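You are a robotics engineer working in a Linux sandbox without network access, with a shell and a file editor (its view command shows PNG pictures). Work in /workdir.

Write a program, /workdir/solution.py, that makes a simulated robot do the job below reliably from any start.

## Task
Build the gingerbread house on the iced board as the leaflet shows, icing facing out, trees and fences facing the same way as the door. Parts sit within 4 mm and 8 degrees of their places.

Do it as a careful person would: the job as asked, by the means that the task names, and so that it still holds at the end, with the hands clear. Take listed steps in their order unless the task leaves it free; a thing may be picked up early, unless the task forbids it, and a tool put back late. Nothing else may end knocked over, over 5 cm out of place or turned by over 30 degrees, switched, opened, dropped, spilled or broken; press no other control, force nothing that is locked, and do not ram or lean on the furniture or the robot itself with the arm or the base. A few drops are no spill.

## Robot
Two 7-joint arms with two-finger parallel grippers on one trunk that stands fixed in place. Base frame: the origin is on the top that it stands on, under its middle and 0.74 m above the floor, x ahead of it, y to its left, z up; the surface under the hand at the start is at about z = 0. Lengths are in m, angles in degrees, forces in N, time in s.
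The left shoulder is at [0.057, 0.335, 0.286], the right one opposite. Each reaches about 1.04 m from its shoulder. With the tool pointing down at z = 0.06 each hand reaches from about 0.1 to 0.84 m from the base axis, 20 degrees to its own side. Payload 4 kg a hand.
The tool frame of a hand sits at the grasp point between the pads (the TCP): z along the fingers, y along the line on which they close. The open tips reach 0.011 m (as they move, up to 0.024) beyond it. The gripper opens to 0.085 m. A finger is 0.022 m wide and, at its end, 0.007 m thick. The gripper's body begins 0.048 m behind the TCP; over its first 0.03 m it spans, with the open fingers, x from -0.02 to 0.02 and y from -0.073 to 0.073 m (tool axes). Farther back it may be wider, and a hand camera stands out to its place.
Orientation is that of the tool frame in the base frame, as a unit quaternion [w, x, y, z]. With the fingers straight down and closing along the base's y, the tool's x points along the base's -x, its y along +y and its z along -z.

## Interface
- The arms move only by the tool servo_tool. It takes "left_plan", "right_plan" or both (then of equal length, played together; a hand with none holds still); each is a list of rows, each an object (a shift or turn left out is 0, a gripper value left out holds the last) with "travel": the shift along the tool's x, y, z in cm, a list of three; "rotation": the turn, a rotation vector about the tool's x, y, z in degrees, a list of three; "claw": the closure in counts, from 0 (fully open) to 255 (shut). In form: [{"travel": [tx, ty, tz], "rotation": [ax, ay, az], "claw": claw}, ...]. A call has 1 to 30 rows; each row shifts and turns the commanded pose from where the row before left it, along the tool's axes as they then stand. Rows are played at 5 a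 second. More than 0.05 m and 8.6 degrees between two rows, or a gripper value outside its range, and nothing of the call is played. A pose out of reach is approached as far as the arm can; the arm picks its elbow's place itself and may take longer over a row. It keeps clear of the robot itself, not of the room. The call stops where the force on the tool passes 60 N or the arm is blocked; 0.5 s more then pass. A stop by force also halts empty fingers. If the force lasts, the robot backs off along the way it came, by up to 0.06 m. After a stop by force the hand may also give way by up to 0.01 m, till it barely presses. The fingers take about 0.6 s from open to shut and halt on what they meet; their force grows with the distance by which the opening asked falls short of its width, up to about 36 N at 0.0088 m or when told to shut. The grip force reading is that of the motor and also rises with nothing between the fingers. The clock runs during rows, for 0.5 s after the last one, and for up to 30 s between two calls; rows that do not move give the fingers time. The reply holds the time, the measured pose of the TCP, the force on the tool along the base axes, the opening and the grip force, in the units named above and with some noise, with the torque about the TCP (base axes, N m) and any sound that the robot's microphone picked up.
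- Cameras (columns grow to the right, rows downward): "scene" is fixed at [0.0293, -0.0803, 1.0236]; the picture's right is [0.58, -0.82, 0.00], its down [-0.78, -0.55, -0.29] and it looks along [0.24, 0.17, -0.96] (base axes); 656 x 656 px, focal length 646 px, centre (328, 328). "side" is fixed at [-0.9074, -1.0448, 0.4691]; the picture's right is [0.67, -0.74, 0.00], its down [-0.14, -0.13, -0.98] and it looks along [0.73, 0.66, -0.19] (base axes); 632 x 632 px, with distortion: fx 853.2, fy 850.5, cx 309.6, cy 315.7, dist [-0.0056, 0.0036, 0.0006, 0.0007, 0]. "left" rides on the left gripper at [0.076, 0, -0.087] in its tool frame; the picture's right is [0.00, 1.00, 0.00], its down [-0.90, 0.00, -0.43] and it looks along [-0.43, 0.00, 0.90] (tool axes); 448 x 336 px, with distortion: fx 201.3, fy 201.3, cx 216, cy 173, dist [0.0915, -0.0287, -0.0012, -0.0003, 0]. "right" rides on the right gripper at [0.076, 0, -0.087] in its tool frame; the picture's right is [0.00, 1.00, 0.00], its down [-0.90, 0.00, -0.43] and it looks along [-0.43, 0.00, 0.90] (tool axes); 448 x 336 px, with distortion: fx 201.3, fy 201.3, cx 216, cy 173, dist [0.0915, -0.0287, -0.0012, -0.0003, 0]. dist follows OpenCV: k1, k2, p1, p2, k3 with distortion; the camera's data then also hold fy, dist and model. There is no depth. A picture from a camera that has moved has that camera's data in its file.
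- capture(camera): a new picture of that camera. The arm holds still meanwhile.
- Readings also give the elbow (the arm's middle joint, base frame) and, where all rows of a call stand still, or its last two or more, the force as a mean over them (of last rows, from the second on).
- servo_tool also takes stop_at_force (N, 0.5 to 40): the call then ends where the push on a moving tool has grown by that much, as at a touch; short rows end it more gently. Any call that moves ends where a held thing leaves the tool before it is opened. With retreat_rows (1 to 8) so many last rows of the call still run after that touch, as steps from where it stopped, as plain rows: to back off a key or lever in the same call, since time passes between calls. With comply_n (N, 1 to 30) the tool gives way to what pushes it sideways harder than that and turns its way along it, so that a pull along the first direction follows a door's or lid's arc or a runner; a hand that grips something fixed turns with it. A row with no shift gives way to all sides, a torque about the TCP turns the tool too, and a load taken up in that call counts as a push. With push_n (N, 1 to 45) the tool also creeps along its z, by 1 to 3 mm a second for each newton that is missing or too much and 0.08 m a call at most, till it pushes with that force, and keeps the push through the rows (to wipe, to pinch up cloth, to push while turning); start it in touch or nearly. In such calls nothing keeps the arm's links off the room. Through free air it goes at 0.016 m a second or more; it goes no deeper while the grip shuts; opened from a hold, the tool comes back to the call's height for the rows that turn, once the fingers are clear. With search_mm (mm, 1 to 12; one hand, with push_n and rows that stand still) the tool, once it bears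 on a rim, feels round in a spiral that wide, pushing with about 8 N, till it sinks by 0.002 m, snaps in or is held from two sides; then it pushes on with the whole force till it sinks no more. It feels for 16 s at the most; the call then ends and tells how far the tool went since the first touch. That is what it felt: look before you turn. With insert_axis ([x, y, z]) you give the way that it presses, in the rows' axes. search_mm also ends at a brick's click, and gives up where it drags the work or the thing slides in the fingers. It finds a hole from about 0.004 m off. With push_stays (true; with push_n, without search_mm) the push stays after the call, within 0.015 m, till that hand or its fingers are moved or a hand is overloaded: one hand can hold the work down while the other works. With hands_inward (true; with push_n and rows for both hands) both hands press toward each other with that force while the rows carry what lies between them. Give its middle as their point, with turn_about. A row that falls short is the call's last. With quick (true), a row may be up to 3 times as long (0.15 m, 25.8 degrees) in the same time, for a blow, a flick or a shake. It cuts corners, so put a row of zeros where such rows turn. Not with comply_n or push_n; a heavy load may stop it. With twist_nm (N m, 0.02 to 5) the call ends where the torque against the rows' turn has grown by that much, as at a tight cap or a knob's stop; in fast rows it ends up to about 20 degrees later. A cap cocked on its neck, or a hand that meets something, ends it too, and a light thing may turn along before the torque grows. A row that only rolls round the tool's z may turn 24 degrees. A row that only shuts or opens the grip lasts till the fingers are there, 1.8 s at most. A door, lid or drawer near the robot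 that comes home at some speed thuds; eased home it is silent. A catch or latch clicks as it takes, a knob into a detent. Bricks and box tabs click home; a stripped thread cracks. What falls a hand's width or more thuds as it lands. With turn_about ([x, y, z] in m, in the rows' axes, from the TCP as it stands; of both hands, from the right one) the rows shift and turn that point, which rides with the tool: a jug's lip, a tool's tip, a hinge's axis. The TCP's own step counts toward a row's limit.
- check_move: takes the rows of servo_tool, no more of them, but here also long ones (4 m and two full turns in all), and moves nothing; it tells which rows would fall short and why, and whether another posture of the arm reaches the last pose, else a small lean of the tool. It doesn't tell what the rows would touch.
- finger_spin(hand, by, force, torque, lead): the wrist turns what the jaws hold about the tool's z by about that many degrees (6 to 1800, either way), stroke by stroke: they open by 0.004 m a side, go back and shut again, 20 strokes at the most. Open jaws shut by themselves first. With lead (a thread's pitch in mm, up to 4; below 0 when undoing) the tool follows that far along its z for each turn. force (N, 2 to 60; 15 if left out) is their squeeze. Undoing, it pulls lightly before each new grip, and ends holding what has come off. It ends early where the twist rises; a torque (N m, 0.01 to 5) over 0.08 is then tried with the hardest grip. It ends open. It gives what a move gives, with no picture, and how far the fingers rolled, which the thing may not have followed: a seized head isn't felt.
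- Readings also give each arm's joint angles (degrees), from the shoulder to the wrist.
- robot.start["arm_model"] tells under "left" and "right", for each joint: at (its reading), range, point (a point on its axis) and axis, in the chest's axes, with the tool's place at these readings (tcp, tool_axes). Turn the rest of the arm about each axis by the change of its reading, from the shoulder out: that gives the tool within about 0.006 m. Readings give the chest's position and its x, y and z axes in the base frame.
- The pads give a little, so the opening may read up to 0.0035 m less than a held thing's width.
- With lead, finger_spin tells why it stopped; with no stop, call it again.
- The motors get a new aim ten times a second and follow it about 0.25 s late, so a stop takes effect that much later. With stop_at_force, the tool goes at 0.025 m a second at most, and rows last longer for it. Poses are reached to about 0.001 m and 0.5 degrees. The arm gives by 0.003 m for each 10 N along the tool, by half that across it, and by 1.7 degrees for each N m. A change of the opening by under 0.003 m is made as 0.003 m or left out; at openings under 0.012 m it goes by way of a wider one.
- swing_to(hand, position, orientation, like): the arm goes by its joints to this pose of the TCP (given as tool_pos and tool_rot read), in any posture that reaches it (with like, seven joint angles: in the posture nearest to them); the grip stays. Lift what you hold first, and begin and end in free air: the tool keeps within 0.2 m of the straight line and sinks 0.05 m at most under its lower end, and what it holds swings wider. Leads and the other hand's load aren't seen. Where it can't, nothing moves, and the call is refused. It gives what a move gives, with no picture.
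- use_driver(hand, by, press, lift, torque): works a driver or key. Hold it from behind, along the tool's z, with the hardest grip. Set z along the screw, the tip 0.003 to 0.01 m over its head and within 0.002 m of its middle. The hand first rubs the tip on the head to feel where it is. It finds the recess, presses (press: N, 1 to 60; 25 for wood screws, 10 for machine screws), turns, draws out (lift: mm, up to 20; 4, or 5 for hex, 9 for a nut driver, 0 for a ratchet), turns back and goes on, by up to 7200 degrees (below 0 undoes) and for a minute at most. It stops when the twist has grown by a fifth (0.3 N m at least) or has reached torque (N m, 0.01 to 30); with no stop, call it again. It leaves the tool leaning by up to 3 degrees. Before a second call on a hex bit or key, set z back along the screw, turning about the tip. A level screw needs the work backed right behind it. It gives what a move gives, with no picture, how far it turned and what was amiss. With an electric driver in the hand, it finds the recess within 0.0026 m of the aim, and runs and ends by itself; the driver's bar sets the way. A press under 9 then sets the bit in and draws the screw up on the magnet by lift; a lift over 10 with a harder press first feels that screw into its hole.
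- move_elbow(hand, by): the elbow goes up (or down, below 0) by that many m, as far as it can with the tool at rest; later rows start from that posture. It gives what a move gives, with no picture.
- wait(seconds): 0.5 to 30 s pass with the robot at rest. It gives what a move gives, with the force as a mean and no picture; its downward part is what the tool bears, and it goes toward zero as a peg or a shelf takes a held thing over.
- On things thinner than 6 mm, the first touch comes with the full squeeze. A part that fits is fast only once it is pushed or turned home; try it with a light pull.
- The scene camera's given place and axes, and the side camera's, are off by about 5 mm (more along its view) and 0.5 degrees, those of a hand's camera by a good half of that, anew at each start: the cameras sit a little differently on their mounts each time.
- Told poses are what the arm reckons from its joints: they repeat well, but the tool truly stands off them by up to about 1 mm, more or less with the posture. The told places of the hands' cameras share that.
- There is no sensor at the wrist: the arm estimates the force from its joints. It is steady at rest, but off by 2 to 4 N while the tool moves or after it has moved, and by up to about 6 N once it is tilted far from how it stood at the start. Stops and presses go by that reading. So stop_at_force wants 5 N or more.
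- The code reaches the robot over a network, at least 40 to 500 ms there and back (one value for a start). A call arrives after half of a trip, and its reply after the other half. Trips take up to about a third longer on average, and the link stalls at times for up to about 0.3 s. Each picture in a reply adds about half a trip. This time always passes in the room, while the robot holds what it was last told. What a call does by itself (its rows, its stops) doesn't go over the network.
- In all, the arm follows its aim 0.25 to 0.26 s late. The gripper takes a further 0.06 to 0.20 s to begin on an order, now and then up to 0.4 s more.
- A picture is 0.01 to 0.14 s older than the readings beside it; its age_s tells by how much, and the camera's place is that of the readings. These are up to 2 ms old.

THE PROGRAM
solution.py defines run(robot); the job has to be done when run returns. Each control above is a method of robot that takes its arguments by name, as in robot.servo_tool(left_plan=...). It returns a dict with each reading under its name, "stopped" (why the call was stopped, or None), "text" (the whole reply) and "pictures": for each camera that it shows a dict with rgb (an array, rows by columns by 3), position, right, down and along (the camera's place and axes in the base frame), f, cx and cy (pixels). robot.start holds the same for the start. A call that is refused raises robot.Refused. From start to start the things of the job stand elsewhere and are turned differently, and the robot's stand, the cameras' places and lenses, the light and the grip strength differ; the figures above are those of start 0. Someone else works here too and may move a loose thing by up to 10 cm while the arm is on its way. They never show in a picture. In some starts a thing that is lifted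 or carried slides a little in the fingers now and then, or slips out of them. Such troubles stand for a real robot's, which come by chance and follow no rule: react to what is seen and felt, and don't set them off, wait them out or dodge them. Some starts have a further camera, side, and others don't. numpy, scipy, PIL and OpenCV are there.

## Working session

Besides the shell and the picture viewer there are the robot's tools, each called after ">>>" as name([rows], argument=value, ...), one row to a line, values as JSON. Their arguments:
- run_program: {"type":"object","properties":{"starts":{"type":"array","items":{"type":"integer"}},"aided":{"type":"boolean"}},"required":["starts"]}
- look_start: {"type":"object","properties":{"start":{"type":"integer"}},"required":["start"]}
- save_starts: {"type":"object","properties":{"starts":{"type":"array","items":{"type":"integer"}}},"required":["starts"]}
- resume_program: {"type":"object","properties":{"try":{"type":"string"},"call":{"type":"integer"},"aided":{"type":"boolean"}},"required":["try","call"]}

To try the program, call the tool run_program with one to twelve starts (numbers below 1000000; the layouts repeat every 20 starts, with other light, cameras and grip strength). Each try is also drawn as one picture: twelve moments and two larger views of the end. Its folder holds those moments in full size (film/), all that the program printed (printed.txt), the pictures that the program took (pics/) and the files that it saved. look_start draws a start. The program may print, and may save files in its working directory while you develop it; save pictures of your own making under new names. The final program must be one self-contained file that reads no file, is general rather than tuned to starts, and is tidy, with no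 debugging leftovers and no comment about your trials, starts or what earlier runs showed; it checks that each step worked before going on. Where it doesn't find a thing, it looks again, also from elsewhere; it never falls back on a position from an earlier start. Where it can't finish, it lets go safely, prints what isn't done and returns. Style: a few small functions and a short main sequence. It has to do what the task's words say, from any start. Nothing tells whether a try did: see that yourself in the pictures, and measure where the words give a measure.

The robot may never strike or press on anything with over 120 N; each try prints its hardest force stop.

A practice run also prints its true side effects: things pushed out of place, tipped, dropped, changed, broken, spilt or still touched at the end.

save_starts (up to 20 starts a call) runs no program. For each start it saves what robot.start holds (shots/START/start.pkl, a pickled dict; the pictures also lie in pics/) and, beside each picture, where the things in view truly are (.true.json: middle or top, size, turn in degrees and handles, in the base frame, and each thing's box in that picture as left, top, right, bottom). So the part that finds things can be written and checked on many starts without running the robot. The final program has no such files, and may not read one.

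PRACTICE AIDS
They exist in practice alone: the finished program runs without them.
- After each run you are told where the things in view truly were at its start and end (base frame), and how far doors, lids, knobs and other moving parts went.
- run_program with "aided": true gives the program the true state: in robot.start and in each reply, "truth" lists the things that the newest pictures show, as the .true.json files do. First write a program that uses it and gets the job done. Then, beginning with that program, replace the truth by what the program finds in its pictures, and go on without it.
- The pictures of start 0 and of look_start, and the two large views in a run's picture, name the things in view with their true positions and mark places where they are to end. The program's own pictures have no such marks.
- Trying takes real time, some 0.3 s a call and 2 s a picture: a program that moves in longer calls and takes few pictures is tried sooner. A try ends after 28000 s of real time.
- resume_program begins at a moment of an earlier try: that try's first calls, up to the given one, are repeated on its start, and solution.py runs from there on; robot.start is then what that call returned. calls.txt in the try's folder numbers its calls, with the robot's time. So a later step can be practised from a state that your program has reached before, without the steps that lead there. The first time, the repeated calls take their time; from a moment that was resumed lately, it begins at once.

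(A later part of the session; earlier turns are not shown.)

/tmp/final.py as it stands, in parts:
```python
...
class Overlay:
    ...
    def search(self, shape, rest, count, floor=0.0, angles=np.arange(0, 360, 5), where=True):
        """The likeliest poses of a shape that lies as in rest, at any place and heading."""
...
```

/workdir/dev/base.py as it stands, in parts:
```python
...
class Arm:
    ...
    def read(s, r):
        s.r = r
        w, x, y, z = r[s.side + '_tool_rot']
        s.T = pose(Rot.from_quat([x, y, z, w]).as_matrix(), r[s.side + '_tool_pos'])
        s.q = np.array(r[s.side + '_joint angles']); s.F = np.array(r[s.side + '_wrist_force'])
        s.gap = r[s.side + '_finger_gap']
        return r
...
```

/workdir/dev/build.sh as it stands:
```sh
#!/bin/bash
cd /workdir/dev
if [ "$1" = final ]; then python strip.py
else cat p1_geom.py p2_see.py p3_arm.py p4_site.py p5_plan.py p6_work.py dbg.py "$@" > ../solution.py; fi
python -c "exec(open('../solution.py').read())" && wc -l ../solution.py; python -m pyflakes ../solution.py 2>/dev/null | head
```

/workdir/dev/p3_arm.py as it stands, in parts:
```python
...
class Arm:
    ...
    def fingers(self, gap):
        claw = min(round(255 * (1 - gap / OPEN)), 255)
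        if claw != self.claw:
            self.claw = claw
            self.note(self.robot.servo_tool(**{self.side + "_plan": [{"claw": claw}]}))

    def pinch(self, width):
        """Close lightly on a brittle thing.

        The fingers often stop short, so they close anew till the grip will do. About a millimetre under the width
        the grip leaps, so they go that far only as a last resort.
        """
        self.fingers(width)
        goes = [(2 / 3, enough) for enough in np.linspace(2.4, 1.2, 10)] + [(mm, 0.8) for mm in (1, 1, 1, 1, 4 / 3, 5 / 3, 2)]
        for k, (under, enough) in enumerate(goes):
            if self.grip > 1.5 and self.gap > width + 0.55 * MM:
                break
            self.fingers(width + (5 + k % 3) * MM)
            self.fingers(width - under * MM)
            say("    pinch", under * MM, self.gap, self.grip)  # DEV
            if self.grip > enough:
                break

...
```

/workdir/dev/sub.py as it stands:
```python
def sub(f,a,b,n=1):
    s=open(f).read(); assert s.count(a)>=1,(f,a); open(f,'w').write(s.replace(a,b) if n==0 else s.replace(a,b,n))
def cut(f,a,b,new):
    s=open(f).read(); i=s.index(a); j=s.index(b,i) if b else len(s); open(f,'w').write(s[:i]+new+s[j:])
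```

>>> resume_program(try="083_start198", call=599)

```text
start 198: the program ran to its end; ended at 1141 s after 11 calls; force stops 0; side effects: gin fence1 broken; picture: runs/084_start198/film.png
truly, at the start (base frame, m): iced board middle [0.39, -0.131, 0.009], turned -98.0 degrees; door gable middle [0.46, 0.107, 0.059], turned -95.0 degrees; window gable middle [0.472, 0.247, 0.059], turned -95.0 degrees; gingerbread wall middle [0.412, 0.252, 0.038], turned -95.0 degrees; biscuit tree middle [0.448, -0.32, 0.041], turned -90.0 degrees; biscuit fence middle [0.388, -0.348, 0.025], turned -90.0 degrees; gingerbread wall middle [0.4, 0.113, 0.038], turned -95.0 degrees; biscuit tree middle [0.448, -0.396, 0.041], turned -90.0 degrees; biscuit fence middle [0.388, -0.448, 0.025], turned -90.0 degrees; red lollipop middle [0.291, -0.36, 0.008], turned 130.0 degrees; roof slab middle [0.175, 0.224, 0.012], turned 179.0 degrees; roof slab middle [0.158, -0.003, 0.012], turned -127.0 degrees; biscuit chimney middle [0.177, -0.314, 0.019], turned 47.0 degrees; biscuit rack middle [0.418, -0.398, 0.009], turned -90.0 degrees; gingerbread leaflet middle [0.63, -0.116, 0.133], turned -89.0 degrees; chilled dough log middle [0.415, -0.55, 0.04], turned -90.0 degrees
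truly, at the end (base frame, m): iced board middle [0.39, -0.131, 0.009], turned -98.0 degrees; door gable middle [0.38, -0.129, 0.059], turned -98.0 degrees; window gable middle [0.469, -0.143, 0.059], turned 82.0 degrees; gingerbread wall middle [0.419, -0.177, 0.038], turned -8.0 degrees; biscuit tree middle [0.348, -0.058, 0.041], turned -98.0 degrees; biscuit fence middle [0.305, -0.065, 0.025], turned -98.0 degrees; gingerbread wall middle [0.43, -0.094, 0.038], turned 172.0 degrees; biscuit tree middle [0.329, -0.189, 0.041], turned -98.0 degrees; biscuit fence middle [-8.453, 7.747, -60.721], turned -89.0 degrees; red lollipop middle [0.335, -0.15, 0.04], turned 51.0 degrees; roof slab middle [0.419, -0.17, 0.098], turned -99.0 degrees; roof slab middle [0.43, -0.102, 0.098], turned -99.0 degrees; biscuit chimney middle [0.425, -0.136, 0.128], turned 81.0 degrees; biscuit rack middle [0.419, -0.398, 0.009], turned -90.0 degrees; chilled dough log middle [0.415, -0.55, 0.04], turned -90.0 degrees; star disc middle [0.275, -0.568, 0.033], turned -90.0 degrees
start 1134.3 0.0228 0.1 [-1.8, -1.8, -0.5] [0.13, -0.21, 0.16] [0.3891, -0.4447, 0.053] None []
234 1135.5 0.0077 0.0 [-0.5, -2.1, -0.5] [0.18, 0.02, 0.13] [0.3888, -0.4446, 0.0526] None []
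219 1136.7 0.0116 0.1 [-0.6, -2.2, -0.8] [0.18, 0.0, 0.13] [0.3889, -0.4446, 0.0526] None []
236 1138.5 0.006 0.1 [-0.4, -1.9, -0.6] [0.15, 0.01, 0.14] [0.3888, -0.4446, 0.0525] None ['heard: crash']
216 1139.6 0.0128 0.0 [-0.2, -1.9, -0.6] [0.15, 0.05, 0.13] [0.3888, -0.4446, 0.0525] None []
236 1140.8 0.006 0.1 [-0.5, -2.0, -0.4] [0.17, -0.01, 0.14] [0.3887, -0.4448, 0.0524] None []
```

```bash
cd /workdir; ls runs/084_start198/pics; python - <<'EOF'
import cv2,glob,numpy as np
fs=sorted(glob.glob('/workdir/runs/084_start198/pics/*right.png'))[-6:]
ims=[]
for f in fs:
    im=cv2.imread(f)[150:300,150:290]; im=cv2.resize(im,None,fx=3.2,fy=3.2,interpolation=cv2.INTER_CUBIC); cv2.putText(im,f.split('/')[-1][:-4],(5,18),0,.6,(0,255,255),2); ims.append(im)
cv2.imwrite('/workdir/v/a.png',np.vstack([np.hstack(ims[:3]),np.hstack(ims[3:])]))
EOF
```

```text
655_right.json
655_right.png
657_right.json
657_right.png
659_right.json
659_right.png
661_right.json
661_right.png
663_right.json
663_right.png
665_right.json
665_right.png
```

View /workdir/v/a.png

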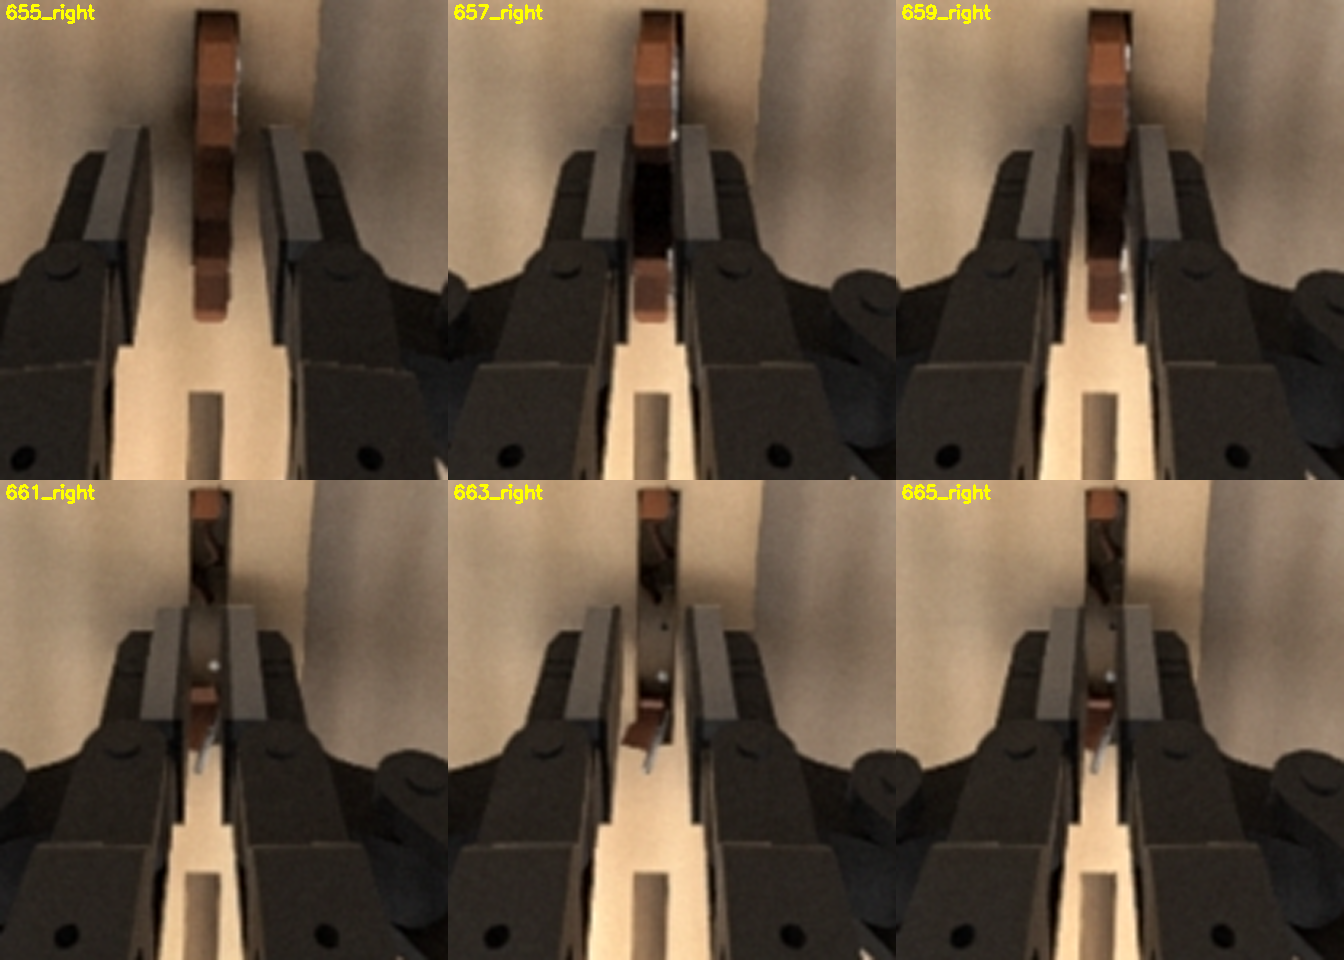

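```bash
cd /workdir; cat > solution.py <<'EOF'
def run(robot):
    def rd(tag, r):
        return "%s:%.1f/%.1f%s" % (tag, r["right_finger_gap"] * 1000, r["right_finger_force"], "CRASH" * ("crash" in r["text"]))
    def claw(c): return robot.servo_tool(right_plan=[{"claw": c}])
    y = 0
    for to in (0, 0.08, 0.16, -0.08):
        r = robot.servo_tool(right_plan=[{"travel": [0, to - y, 0]}]) if to else robot.start
        y = to
        out = []
        for k, c in enumerate((234, 234, 234, 234, 235, 235, 235, 235)):
            out.append(rd(c, claw(c)))
            if k == 3: robot.capture(camera="right")
            claw(219 - 3 * (k % 3))
        print(to, r["right_tool_pos"], *out)
EOF
cat dev/pin.py; grep -h "pinch" runs/*/say.txt | awk '{print $(NF-2), $(NF-1)}' | sort | uniq -c | awk '$3<0.01'
```

```text
import glob,re,sys
rows=[]
for d in sorted(glob.glob('/workdir/runs/0[12]*')+glob.glob('/workdir/runs/0[3-9]*')):
    try: L=open(d+'/say.txt').read().splitlines()
    except: continue
    step=None; seq=[]; arm=None
    for l in L:
        if 'STEP' in l: step=l.split('STEP ')[1]
        m=re.search(r'plan (left|right)',l)
        if m: arm=m.group(1)
        m=re.search(r'pinch ([\d.]+) ([\d.]+) ([\d.]+)',l)
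        if m: seq.append((round(float(m.group(1))*1000,2),round(float(m.group(2))*1000,1),float(m.group(3))))
        if '[lifted]' in l and seq:
            rows.append((d.split('/')[-1],step,arm,seq,l.split('grip=')[1])); seq=[]
for r in rows:
    if len(sys.argv)<2 or any(k in r[1] for k in sys.argv[1:]): print(r[0][:3]+r[0][9:],r[1][:9],r[2][0],' '.join('%.2f:%.1f/%.1f'%s for s in r[3]),'->',r[4])
      3 0 0.0069
      4 0 0.007
      1 0 0.0071
      1 0 0.0075
     61 0.0006666666666666666 0.0066
    221 0.0006666666666666666 0.0067
    233 0.0006666666666666666 0.0068
    108 0.0006666666666666666 0.0069
     38 0.0006666666666666666 0.007
     62 0.0006666666666666666 0.0071
    122 0.0006666666666666666 0.0072
     65 0.0006666666666666666 0.0073
      4 0.00067 0.0066
      9 0.00067 0.0067
     36 0.00067 0.0068
     13 0.00067 0.0069
      3 0.00067 0.007
     12 0.00067 0.0071
     13 0.00067 0.0072
      9 0.00067 0.0073
      6 0.001 0.0061
      1 0.001 0.0064
     12 0.001 0.0066
     63 0.001 0.0067
    108 0.001 0.0068
     33 0.001 0.0069
      5 0.001 0.007
      7 0.001 0.0071
     21 0.001 0.0072
      3 0.001 0.0073
      2 0.00133 0.0067
      4 0.00133 0.0068
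      4 0.00133 0.0069
      1 0.0013333333333333333 0.0064
      1 0.0013333333333333333 0.0067
      1 0.0013333333333333333 0.0078
      1 0.0016666666666666668 0.0048
      1 0.002 0.0056
```

>>> resume_program(try="083_start198", call=599)

```text
start 198: the program ran to its end; ended at 1201 s after 71 calls; force stops 0; side effects: none; picture: runs/085_start198/film.png
truly, at the start (base frame, m): iced board middle [0.39, -0.131, 0.009], turned -98.0 degrees; door gable middle [0.46, 0.107, 0.059], turned -95.0 degrees; window gable middle [0.472, 0.247, 0.059], turned -95.0 degrees; gingerbread wall middle [0.412, 0.252, 0.038], turned -95.0 degrees; biscuit tree middle [0.448, -0.32, 0.041], turned -90.0 degrees; biscuit fence middle [0.388, -0.348, 0.025], turned -90.0 degrees; gingerbread wall middle [0.4, 0.113, 0.038], turned -95.0 degrees; biscuit tree middle [0.448, -0.396, 0.041], turned -90.0 degrees; biscuit fence middle [0.388, -0.448, 0.025], turned -90.0 degrees; red lollipop middle [0.291, -0.36, 0.008], turned 130.0 degrees; roof slab middle [0.175, 0.224, 0.012], turned 179.0 degrees; roof slab middle [0.158, -0.003, 0.012], turned -127.0 degrees; biscuit chimney middle [0.177, -0.314, 0.019], turned 47.0 degrees; biscuit rack middle [0.418, -0.398, 0.009], turned -90.0 degrees; gingerbread leaflet middle [0.63, -0.116, 0.133], turned -89.0 degrees; chilled dough log middle [0.415, -0.55, 0.04], turned -90.0 degrees
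truly, at the end (base frame, m): iced board middle [0.39, -0.131, 0.009], turned -98.0 degrees; door gable middle [0.38, -0.129, 0.059], turned -98.0 degrees; window gable middle [0.469, -0.143, 0.059], turned 82.0 degrees; gingerbread wall middle [0.419, -0.177, 0.038], turned -8.0 degrees; biscuit tree middle [0.348, -0.058, 0.041], turned -98.0 degrees; biscuit fence middle [0.305, -0.065, 0.025], turned -98.0 degrees; biscuit tree middle [0.329, -0.189, 0.041], turned -98.0 degrees; biscuit fence middle [0.391, -0.447, 0.025], turned -88.0 degrees; red lollipop middle [0.335, -0.15, 0.04], turned 51.0 degrees; roof slab middle [0.419, -0.17, 0.098], turned -99.0 degrees; roof slab middle [0.43, -0.102, 0.098], turned -99.0 degrees; biscuit chimney middle [0.425, -0.136, 0.128], turned 81.0 degrees; biscuit rack middle [0.42, -0.397, 0.009], turned -89.0 degrees; chilled dough log middle [0.415, -0.55, 0.04], turned -90.0 degrees; star disc middle [0.275, -0.568, 0.033], turned -90.0 degrees; parts holder middle [0.275, -0.6, 0.016], turned -90.0 degrees
0 [0.3891, -0.4447, 0.053] 234:7.7/0.1 234:7.7/0.5 234:6.8/0.5 234:6.8/2.7 235:6.8/4.5 235:7.7/0.0 235:7.1/0.1 235:6.8/1.9
0.08 [0.388, -0.4445, 0.0531] 234:8.0/0.1 234:7.7/0.2 234:7.7/0.1 234:7.1/0.0 235:6.8/1.2 235:6.8/3.4 235:7.7/0.1 235:7.1/0.1
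0.16 [0.3873, -0.4444, 0.0523] 234:6.8/1.0 234:8.0/0.1 234:8.0/0.0 234:7.7/0.1 235:6.8/3.7 235:7.7/0.0 235:7.1/0.1 235:7.1/1.7
-0.08 [0.3899, -0.4448, 0.053] 234:8.0/0.1 234:8.0/0.2 234:8.0/0.1 234:7.7/0.3 235:6.8/4.2 235:7.7/0.1 235:7.1/0.1 235:7.1/2.7
```

```bash
cd /workdir/dev; cat > pin2.py <<'EOF'
import glob,re,sys,numpy as np,collections
rows=[]
for d in sorted(glob.glob('/workdir/runs/0*')):
    try: L=open(d+'/say.txt').read().splitlines()
    except: continue
    step=None; arm=None
    for l in L:
        if 'STEP' in l: step=l.split('STEP ')[1]
        m=re.search(r'plan (left|right)',l)
        if m: arm=m.group(1)
        m=re.search(r'pinch ([\d.]+) ([\d.]+) ([\d.]+)',l)
        if m: rows.append((d.split('/')[-1],step,arm,round(float(m.group(1))*1000,2),float(m.group(2))*1000,float(m.group(3))))
        if 'crash' in l: print(d,l[:100],step)
for lo,hi in((0,10),(15,40),(60,70)):
  for u in (0,.33,.67,1,1.33,1.67):
    g=np.array([r[5] for r in rows if r[3]==u and lo<r[4]<hi])
    if len(g): print(lo,u,len(g),np.histogram(g,[0,.6,1.2,2.4,4,5,6,8,10,15,50])[0],g.max())
by=collections.defaultdict(list)
for r in rows:
    if r[3]==.67 and r[4]<10: by[(int(r[0].split('start')[1]),r[2])].append(r[5])
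out=sorted((round(max(v),1),round(np.mean(v),1),len(v),k[0],k[1][0]) for k,v in by.items() if len(v)>3)
print(*['%s/%s(%d)%d%s'%o for o in out])
print([r for r in rows if r[5]>7])
EOF
python pin2.py
```

```text
/workdir/runs/015_start0  634 #492 p170   !! right stopped in row 2 (right hand): the force on the tool changed by as much as chimney
/workdir/runs/015_start0  641 #506 p176   !! right None ['heard: crash'] chimney
/workdir/runs/015_start5  652 #389 p122   !! left stopped in row 2 (left hand): the force on the tool changed by as much as w chimney
/workdir/runs/015_start5  662 #403 p128   !! left None ['heard: crash'] chimney
/workdir/runs/015_start6  160 #56 p20   !! left None ['heard: crash'] door gable
/workdir/runs/029_start27  140 #63 p20   !! right None ['heard: crash'] door gable
/workdir/runs/033_start50 1256 #578 p143   !! left None ['heard: crash'] right fence
/workdir/runs/047_start90 1295 #51 p17   !! left stopped in row 3 (left hand): the force on the tool changed by as much as was right roof slab
/workdir/runs/047_start90 1545 #161 p51   !! right None ['heard: crash'] right roof slab
0 0 9 [0 0 0 0 4 3 1 0 0 1] 28.6
0 0.67 1009 [224  72 283 383  43   4   0   0   0   0] 5.5
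0 1 259 [ 16  15  78 134  14   2   0   0   0   0] 5.0
0 1.33 13 [1 0 1 5 0 0 0 0 0 6] 29.6
0 1.67 1 [1 0 0 0 0 0 0 0 0 0] 0.1
15 0 2 [1 0 1 0 0 0 0 0 0 0] 2.3
15 0.67 230 [93 16 87 34  0  0  0  0  0  0] 3.6
15 1 37 [ 7  0 16 14  0  0  0  0  0  0] 3.9
15 1.33 4 [4 0 0 0 0 0 0 0 0 0] 0.2
15 1.67 1 [1 0 0 0 0 0 0 0 0 0] 0.0
60 0 4 [0 1 1 2 0 0 0 0 0 0] 2.5
60 0.67 970 [857  37  70   6   0   0   0   0   0   0] 2.6
60 1 146 [ 0  0 76 69  1  0  0  0  0  0] 4.2
1.1/0.4(5)47l 2.3/2.0(4)137r 2.7/1.3(8)188l 2.7/2.1(5)38r 2.7/2.2(7)139r 2.7/2.3(6)193l 2.7/2.3(7)68l 2.7/2.4(4)191r 2.8/1.6(5)48r 2.8/2.1(13)66l 2.9/0.8(5)33r 2.9/1.2(5)49r 2.9/1.8(15)139l 2.9/2.2(8)68r 3.0/1.2(4)5l 3.0/1.5(6)138l 3.0/1.5(17)124r 3.0/1.6(7)41l 3.0/1.7(5)39l 3.0/1.9(5)44l 3.0/1.9(6)37l 3.0/1.9(13)191l 3.0/2.0(5)135r 3.0/2.1(10)193r 3.0/2.3(14)128l 3.0/2.4(4)53l 3.1/1.7(17)121l 3.1/1.8(11)53r 3.1/1.8(24)128r 3.1/2.1(8)58l 3.1/2.8(4)62r 3.2/0.7(5)35l 3.2/1.1(5)36r 3.2/1.5(17)157l 3.2/1.6(4)54r 3.2/1.6(8)189l 3.2/1.9(5)12l 3.2/1.9(6)186r 3.2/1.9(17)137l 3.3/1.7(4)24l 3.3/1.7(19)124l 3.3/2.0(9)127l 3.3/2.0(14)141l 3.3/2.0(18)66r 3.3/2.4(5)3r 3.3/2.7(4)57r 3.4/1.7(6)133l 3.4/1.7(16)70l 3.4/1.8(15)134l 3.4/2.3(9)3l 3.4/2.5(5)43l 3.5/1.6(5)60r 3.5/1.6(12)186l 3.5/1.7(10)59l 3.5/1.7(17)190l 3.5/2.0(12)2l 3.5/2.1(6)30l 3.5/2.6(7)189r 3.6/1.6(5)194r 3.6/1.7(8)134r 3.6/1.8(5)40l 3.6/1.9(19)52l 3.6/2.0(11)138r 3.6/2.2(11)60l 3.6/2.7(4)132r 3.7/1.6(13)194l 3.7/1.7(16)135l 3.7/2.0(12)55l 3.7/2.0(20)130l 3.7/2.1(6)59r 3.7/2.2(8)58r 3.7/2.3(7)126r 3.8/1.5(5)46l 3.8/1.8(8)1l 3.9/1.4(5)31l 3.9/1.6(32)62l 3.9/3.5(4)130r 4.0/2.3(6)34l 4.0/2.3(6)50l 4.0/2.4(7)52r 4.1/1.2(7)42l 4.1/2.1(9)56r 4.1/2.1(12)155l 4.1/2.2(8)188r 4.1/2.5(8)133r 4.2/1.6(6)51l 4.2/1.9(16)122l 4.2/2.0(7)45l 4.2/2.1(4)24r 4.3/2.1(10)6l 4.3/2.4(7)126l 4.3/3.1(7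)192l 4.4/2.2(13)57l 4.7/2.6(8)132l 4.8/1.8(7)0l 4.9/2.4(5)28r 5.1/2.6(10)54l 5.4/2.8(6)56l 5.5/2.3(26)161l
[('015_start6', 'door gable', 'left', 0.0, 7.5, 28.6), ('020_start2', 'left wall', 'left', 1.33, 6.8, 20.5), ('020_start3', 'right wall', 'left', 1.33, 6.8, 18.8), ('022_start2', 'right tree', 'left', 1.33, 6.8, 19.8), ('026_start30', 'left tree', 'right', 1.33, 6.8999999999999995, 19.5), ('029_start27', 'door gable', 'right', 1.33, 7.8, 29.6), ('029_start34', 'left tree', 'right', 1.33, 6.7, 24.4)]
```

```bash
cd /workdir; grep -n "crash" -B9 -A4 runs/033_start50/say.txt | cut -c1-200; grep -n "crash" -B12 -A3 runs/029_start27/say.txt | cut -c1-200;  grep -n "crash" -B6 -A3 runs/015_start6/say.txt | cut -c1-200; cat > solution.py <<'EOF'
def run(robot):
    def rd(tag, r):
        return "%s:%.1f/%.1f%s" % (tag, r["right_finger_gap"] * 1000, r["right_finger_force"], "CRASH" * ("crash" in r["text"]))
    def claw(c): return robot.servo_tool(right_plan=[{"claw": c}])
    out = []
    for k, c in enumerate((234, 235, 235, 235, 236, 236, 236, 236, 236, 236, 236, 236, 237, 237, 237, 237)):
        out.append(rd(c, claw(c)))
        if k < 6: robot.capture(camera="right")
        out.append("(%.1f)" % (1000 * claw(219 - 3 * (k % 3))["right_finger_gap"]))
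    print(*out)
EOF
```

```text
342-1193 #556 p141   PLACED left fence 0.8 mm 0.7 deg [-0.5 -0.2  0.6] ypr [ 0.2 -0.  -0.7]
343-1193 #556 p141   TRUE ga[-1  0  1]/0 ga[ 0 -1  1]/0 wa[0 0 0]/0 wa[-1  0  0]/0 ro[0 1 0]/40 ro[ 0 -2  0]/40 ch[0 0 0]/1 tr[ 0 -1  0]/0 tr[0 0 0]/0 lo[0 0 0]/0 fe[0 1 0]/0
344-1193 #556 p141 STEP right fence
345-1208 #563 p142   refit fence [ 1.1 -0.6  0. ] ypr [-0.6 -0.  -0. ] 50/55 err [1.6 0.6 0.2] tilt 0
346-1208 #563 p142   face False icing 0.81 red 0.00
347-1208 #563 p142   plan left cost 7.7 tilt 0 [ 0.   0.  46.9] ypr [  0.   0. 180.] [66. 55.  1. 60. -1. 65. 38.] [ 59.  35.   3. 100.   2.  48.  32.]
348-1247 #572 p143   refit fence [-1.1 -0.   0. ] ypr [ 0.9 -0.  -0. ] 52/65 err [1.1 1.3 0.2] tilt 0
349-1250 #573 p143     [around] [-0.6 -0.   0.7] ypr [-0.1 -0.2 -0.1] F=[-1.3, -1.8, 1.3] gap=22.7 grip=0.1
350-1254 #576 p143     pinch 0.0006666666666666666 0.0072 0.1
351:1256 #578 p143   !! left None ['heard: crash']
352-1256 #578 p143     pinch 0.001 0.0061 0.0
353-1259 #580 p143     pinch 0.001 0.0061 0.2
354-1261 #582 p143     pinch 0.001 0.0061 0.1
355-1264 #584 p143     pinch 0.001 0.0061 0.1
13-  83 #43 p18   found fence [ 343.6 -246.4    6.5] ypr [95.5  0.  -0. ] 167/245 err [0.6 0.6 0.5] tilt 0
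14-  83 #43 p18   found tree [ 389.  -113.5    6.3] ypr [-82.8   0.1   0.1] 376/498 err [ 0.  -0.6  0.1] tilt 0
15-  83 #43 p18   found tree [ 397.2 -189.     6.3] ypr [-83.1  -0.    0.1] 346/510 err [ 0.1 -1.1  0.1] tilt 0
16-  83 #43 p18   found chimney [ 142.2 -236.2    0.2] ypr [-170.5    0.    -0. ] 127/197 err [-0.8  0.7  0.5] tilt 0
17-  83 #43 p18   found lollipop [  90.  -116.6    6. ] ypr [50.  82.  -1.6] 289/290 err [-0.2 -0.4  2.7] tilt 82
18- 104 #46 p19   refit gable [ 0.  -0.4  0. ] ypr [-0.1  0.1  0. ] 109/111 err [ 1.2 -0.4 -0.3] tilt 0
19- 104 #46 p19   face False icing 0.33 red 0.95 seen 0.86
20- 104 #46 p19   plan right cost 1.6 tilt 0 [ 0.  -0.  94.9] ypr [-180.    0. -180.] [61. 52.  1. 54. -1. 74. 19.] [ 49.  28.  -2. 102.  -2.  47.  43.]
21- 129 #55 p20   refit gable [-1.   1.7  0.1] ypr [ 0. -0.  0.] 100/101 err [ 2.7  0.3 -0.3] tilt 0
22- 132 #56 p20     [around] [ 0.4 -0.3  0.4] ypr [ 0.1 -0.1  0. ] F=[-0.8, 0.7, 1.4] gap=22.9 grip=0.1
23- 136 #59 p20     pinch 0.0006666666666666666 0.007 0.4
24- 138 #61 p20     pinch 0.001 0.0067 1.6
25: 140 #63 p20   !! right None ['heard: crash']
26- 140 #63 p20     pinch 0.0013333333333333333 0.0078 29.6
27- 140 #63 p20     [shut] [ 0.4 -0.4  0.6] ypr [ 0.1 -0.1  0.2] F=[-0.9, 0.7, 1.4] gap=7.8 grip=29.6
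28- 142 #64 p20     [lifted] [0.  0.1 0.3] ypr [ 0.1 -0.   0.1] F=[-0.1, 0.5, 0.5] gap=7.8 grip=29.3
17- 121 #45 p18 STEP door gable
18- 142 #49 p19   refit gable [-0.3  0.   0.1] ypr [0.2 0.1 0. ] 114/118 err [ 0.3 -0.2 -0.1] tilt 0
19- 142 #49 p19   face False icing 0.30 red 1.00 seen 0.86
20- 142 #49 p19   plan left cost 0.8 tilt 0 [-0.   0.  94.9] ypr [  0.   0. 180.] [ 18.  27.   0. 103.  -0.  51.  76.] [49. 35.  2. 90.  1. 58. 39.]
21- 155 #54 p20   refit gable [-0.4  0.3 -0.1] ypr [-0. -0.  0.] 122/135 err [ 0.6  0.2 -0.4] tilt 0
22- 159 #55 p20     [around] [-0.1 -0.2  0.2] ypr [-0.1 -0.1 -0. ] F=[0.4, -0.2, 1.3] gap=22.9 grip=0.1
23: 160 #56 p20   !! left None ['heard: crash']
24- 160 #56 p20     pinch 0 0.0075 28.6
25- 160 #56 p20     [shut] [-0.1 -0.1  0.2] ypr [-0.1 -0.1 -0. ] F=[0.4, -0.1, 1.3] gap=7.5 grip=28.6
26- 163 #57 p20     [lifted] [ 0.3 -0.5 -0.3] ypr [-0.1 -0.1  0.1] F=[2.0, -0.1, -1.1] gap=8.1 grip=28.5
```

>>> resume_program(try="083_start198", call=599)

```text
start 198: the program ran to its end; ended at 1167 s after 38 calls; force stops 0; side effects: none; picture: runs/086_start198/film.png
truly, at the start (base frame, m): iced board middle [0.39, -0.131, 0.009], turned -98.0 degrees; door gable middle [0.46, 0.107, 0.059], turned -95.0 degrees; window gable middle [0.472, 0.247, 0.059], turned -95.0 degrees; gingerbread wall middle [0.412, 0.252, 0.038], turned -95.0 degrees; biscuit tree middle [0.448, -0.32, 0.041], turned -90.0 degrees; biscuit fence middle [0.388, -0.348, 0.025], turned -90.0 degrees; gingerbread wall middle [0.4, 0.113, 0.038], turned -95.0 degrees; biscuit tree middle [0.448, -0.396, 0.041], turned -90.0 degrees; biscuit fence middle [0.388, -0.448, 0.025], turned -90.0 degrees; red lollipop middle [0.291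, -0.36, 0.008], turned 130.0 degrees; roof slab middle [0.175, 0.224, 0.012], turned 179.0 degrees; roof slab middle [0.158, -0.003, 0.012], turned -127.0 degrees; biscuit chimney middle [0.177, -0.314, 0.019], turned 47.0 degrees; biscuit rack middle [0.418, -0.398, 0.009], turned -90.0 degrees; gingerbread leaflet middle [0.63, -0.116, 0.133], turned -89.0 degrees; chilled dough log middle [0.415, -0.55, 0.04], turned -90.0 degrees
truly, at the end (base frame, m): iced board middle [0.39, -0.131, 0.009], turned -98.0 degrees; door gable middle [0.38, -0.129, 0.059], turned -98.0 degrees; window gable middle [0.469, -0.143, 0.059], turned 82.0 degrees; gingerbread wall middle [0.419, -0.177, 0.038], turned -8.0 degrees; biscuit tree middle [0.348, -0.058, 0.041], turned -98.0 degrees; biscuit fence middle [0.305, -0.065, 0.025], turned -98.0 degrees; biscuit tree middle [0.329, -0.189, 0.041], turned -98.0 degrees; biscuit fence middle [0.389, -0.448, 0.025], turned -89.0 degrees; red lollipop middle [0.335, -0.15, 0.04], turned 51.0 degrees; roof slab middle [0.419, -0.17, 0.098], turned -99.0 degrees; roof slab middle [0.43, -0.102, 0.098], turned -99.0 degrees; biscuit chimney middle [0.425, -0.136, 0.128], turned 81.0 degrees; biscuit rack middle [0.419, -0.398, 0.009], turned -89.0 degrees; chilled dough log middle [0.415, -0.55, 0.04], turned -90.0 degrees; star disc middle [0.275, -0.568, 0.033], turned -90.0 degrees; parts holder middle [0.275, -0.6, 0.016], turned -90.0 degrees
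234:7.7/0.1 (11.6) 235:7.7/0.1 (13.3) 235:7.1/0.7 (13.9) 235:6.8/2.8 (12.1) 236:6.8/3.5 (12.8) 236:6.8/4.5 (13.6) 236:6.8/4.3 (11.6) 236:6.8/4.6 (12.8) 236:6.8/4.1 (13.6) 236:6.8/4.6 (11.6) 236:6.8/4.6 (12.8) 236:6.8/4.8 (13.6) 237:6.8/4.9 (11.6) 237:6.8/4.9 (12.8) 237:6.8/4.5 (13.6) 237:6.8/4.7 (11.6)
```

```bash
cd /workdir/dev; cat > /tmp/e.py <<'EOF'
import sys; sys.path.insert(0,'/workdir/dev')
from sub import *
cut('p3_arm.py','    def pinch(self, width):','        for k, (under, enough) in enumerate(goes):','''    def pinch(self, width):
        """Close lightly on a brittle thing.

        The fingers often stop short, so they close anew till the grip will do. About a millimetre under the width
        the grip leaps, so the first goes only square the thing up, and they go that far only as a last resort.
        """
        self.fingers(width)
        goes = [(1 / 3, 2.6)] * 4 + [(2 / 3, enough) for enough in np.linspace(2.4, 1.2, 10)]
        goes += [(under, 0.8) for under in (1, 1, 1, 1, 4 / 3, 5 / 3, 2)]
''')
EOF
python /tmp/e.py; ./build.sh final; python unused.py; grep -n "def pinch" -A20 ../solution.py; cp ../solution.py final_v8.py; mkdir -p old/087; cp p?_*.py dbg.py old/087/; cat mk.py chk.py
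```

```text
1997 ../solution.py
long plans 29
unused def run
unused local rim eye
attrs set, never read []
undefined []
1997 lines; over 130: 0 over 120: 38 max 130
990:    def pinch(self, width):
991-        """Close lightly on a brittle thing.
992-
993-        The fingers often stop short, so they close anew till the grip will do. About a millimetre under the width
994-        the grip leaps, so the first goes only square the thing up, and they go that far only as a last resort.
995-        """
996-        self.fingers(width)
997-        goes = [(1 / 3, 2.6)] * 4 + [(2 / 3, enough) for enough in np.linspace(2.4, 1.2, 10)]
998-        goes += [(under, 0.8) for under in (1, 1, 1, 1, 4 / 3, 5 / 3, 2)]
999-        for k, (under, enough) in enumerate(goes):
1000-            if self.grip > 1.5 and self.gap > width + 0.55 * MM:
1001-                break
1002-            self.fingers(width + (5 + k % 3) * MM)
1003-            self.fingers(width - under * MM)
1004-            if self.grip > enough:
1005-                break
1006-
1007-    def holding(self):
1008-        """Whether the fingers press on something; a low reading is taken anew, as a light grip is near the noise."""
1009-        for _ in range(4):
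1010-            if self.grip > 0.6:
import sys
N=['iced board','door gable','window gable','gingerbread wall','biscuit tree','biscuit fence','gingerbread wall','biscuit tree','biscuit fence','red lollipop','roof slab','roof slab','biscuit chimney']
for l in sys.stdin:
    if l.strip():
        tag,rest=l.split(':'); P=[list(map(float,p.split())) for p in rest.split(',')]; assert len(P)==13
        print(tag,'; '.join('%s middle %s, turned %.1f degrees'%(n,[v/1000 for v in p[:3]],p[3]) for n,p in zip(N,P)))
import re,sys,numpy as np
SE={'door gable':[(0,-10,59,0)],'window gable':[(0,80,59,180)],'gingerbread wall':[(41.5,35,38,90),(-41.5,35,38,-90)],
'biscuit tree':[(66,-52,41,0),(-66,-52,41,0)],'biscuit fence':[(52,-94,25,0),(-52,-94,25,0)],'red lollipop':[(26,-52,40,None)],
'roof slab':[(34.5,35,98,'h'),(-34.5,35,98,'h')],'biscuit chimney':[(0,35,128,'h')]}
for line in open(sys.argv[1]):
    if not line.strip(): continue
    tag,rest=line.split(' ',1)
    it=[(n.strip(),np.array(eval(p))*1000,float(t)) for n,p,t in re.findall(r'([a-z ]+) middle (\[.*?\]), turned (-?[\d.]+)',rest)]
    _,b,bt=[i for i in it if i[0]=='iced board'][0]
    a=np.radians(bt);R=np.array([[np.cos(a),-np.sin(a)],[np.sin(a),np.cos(a)]])
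    out=[]
    for n,p,t in it:
        if n not in SE: continue
        q=np.r_[R.T@(p[:2]-b[:2]),p[2]]
        s=min(SE[n],key=lambda s:np.linalg.norm(q-s[:3]))
        d=np.linalg.norm(q-np.array(s[:3],float))
        e=0 if s[3] is None else ((t-bt+90)%180-90 if s[3]=='h' else (t-bt-s[3]+180)%360-180)
        out.append((d,abs(e),n))
    print(tag,len(out),'pieces; worst %.1f mm (%s), worst %.0f deg'%(max(out)[0],max(out)[2],max(o[1] for o in out)))
```

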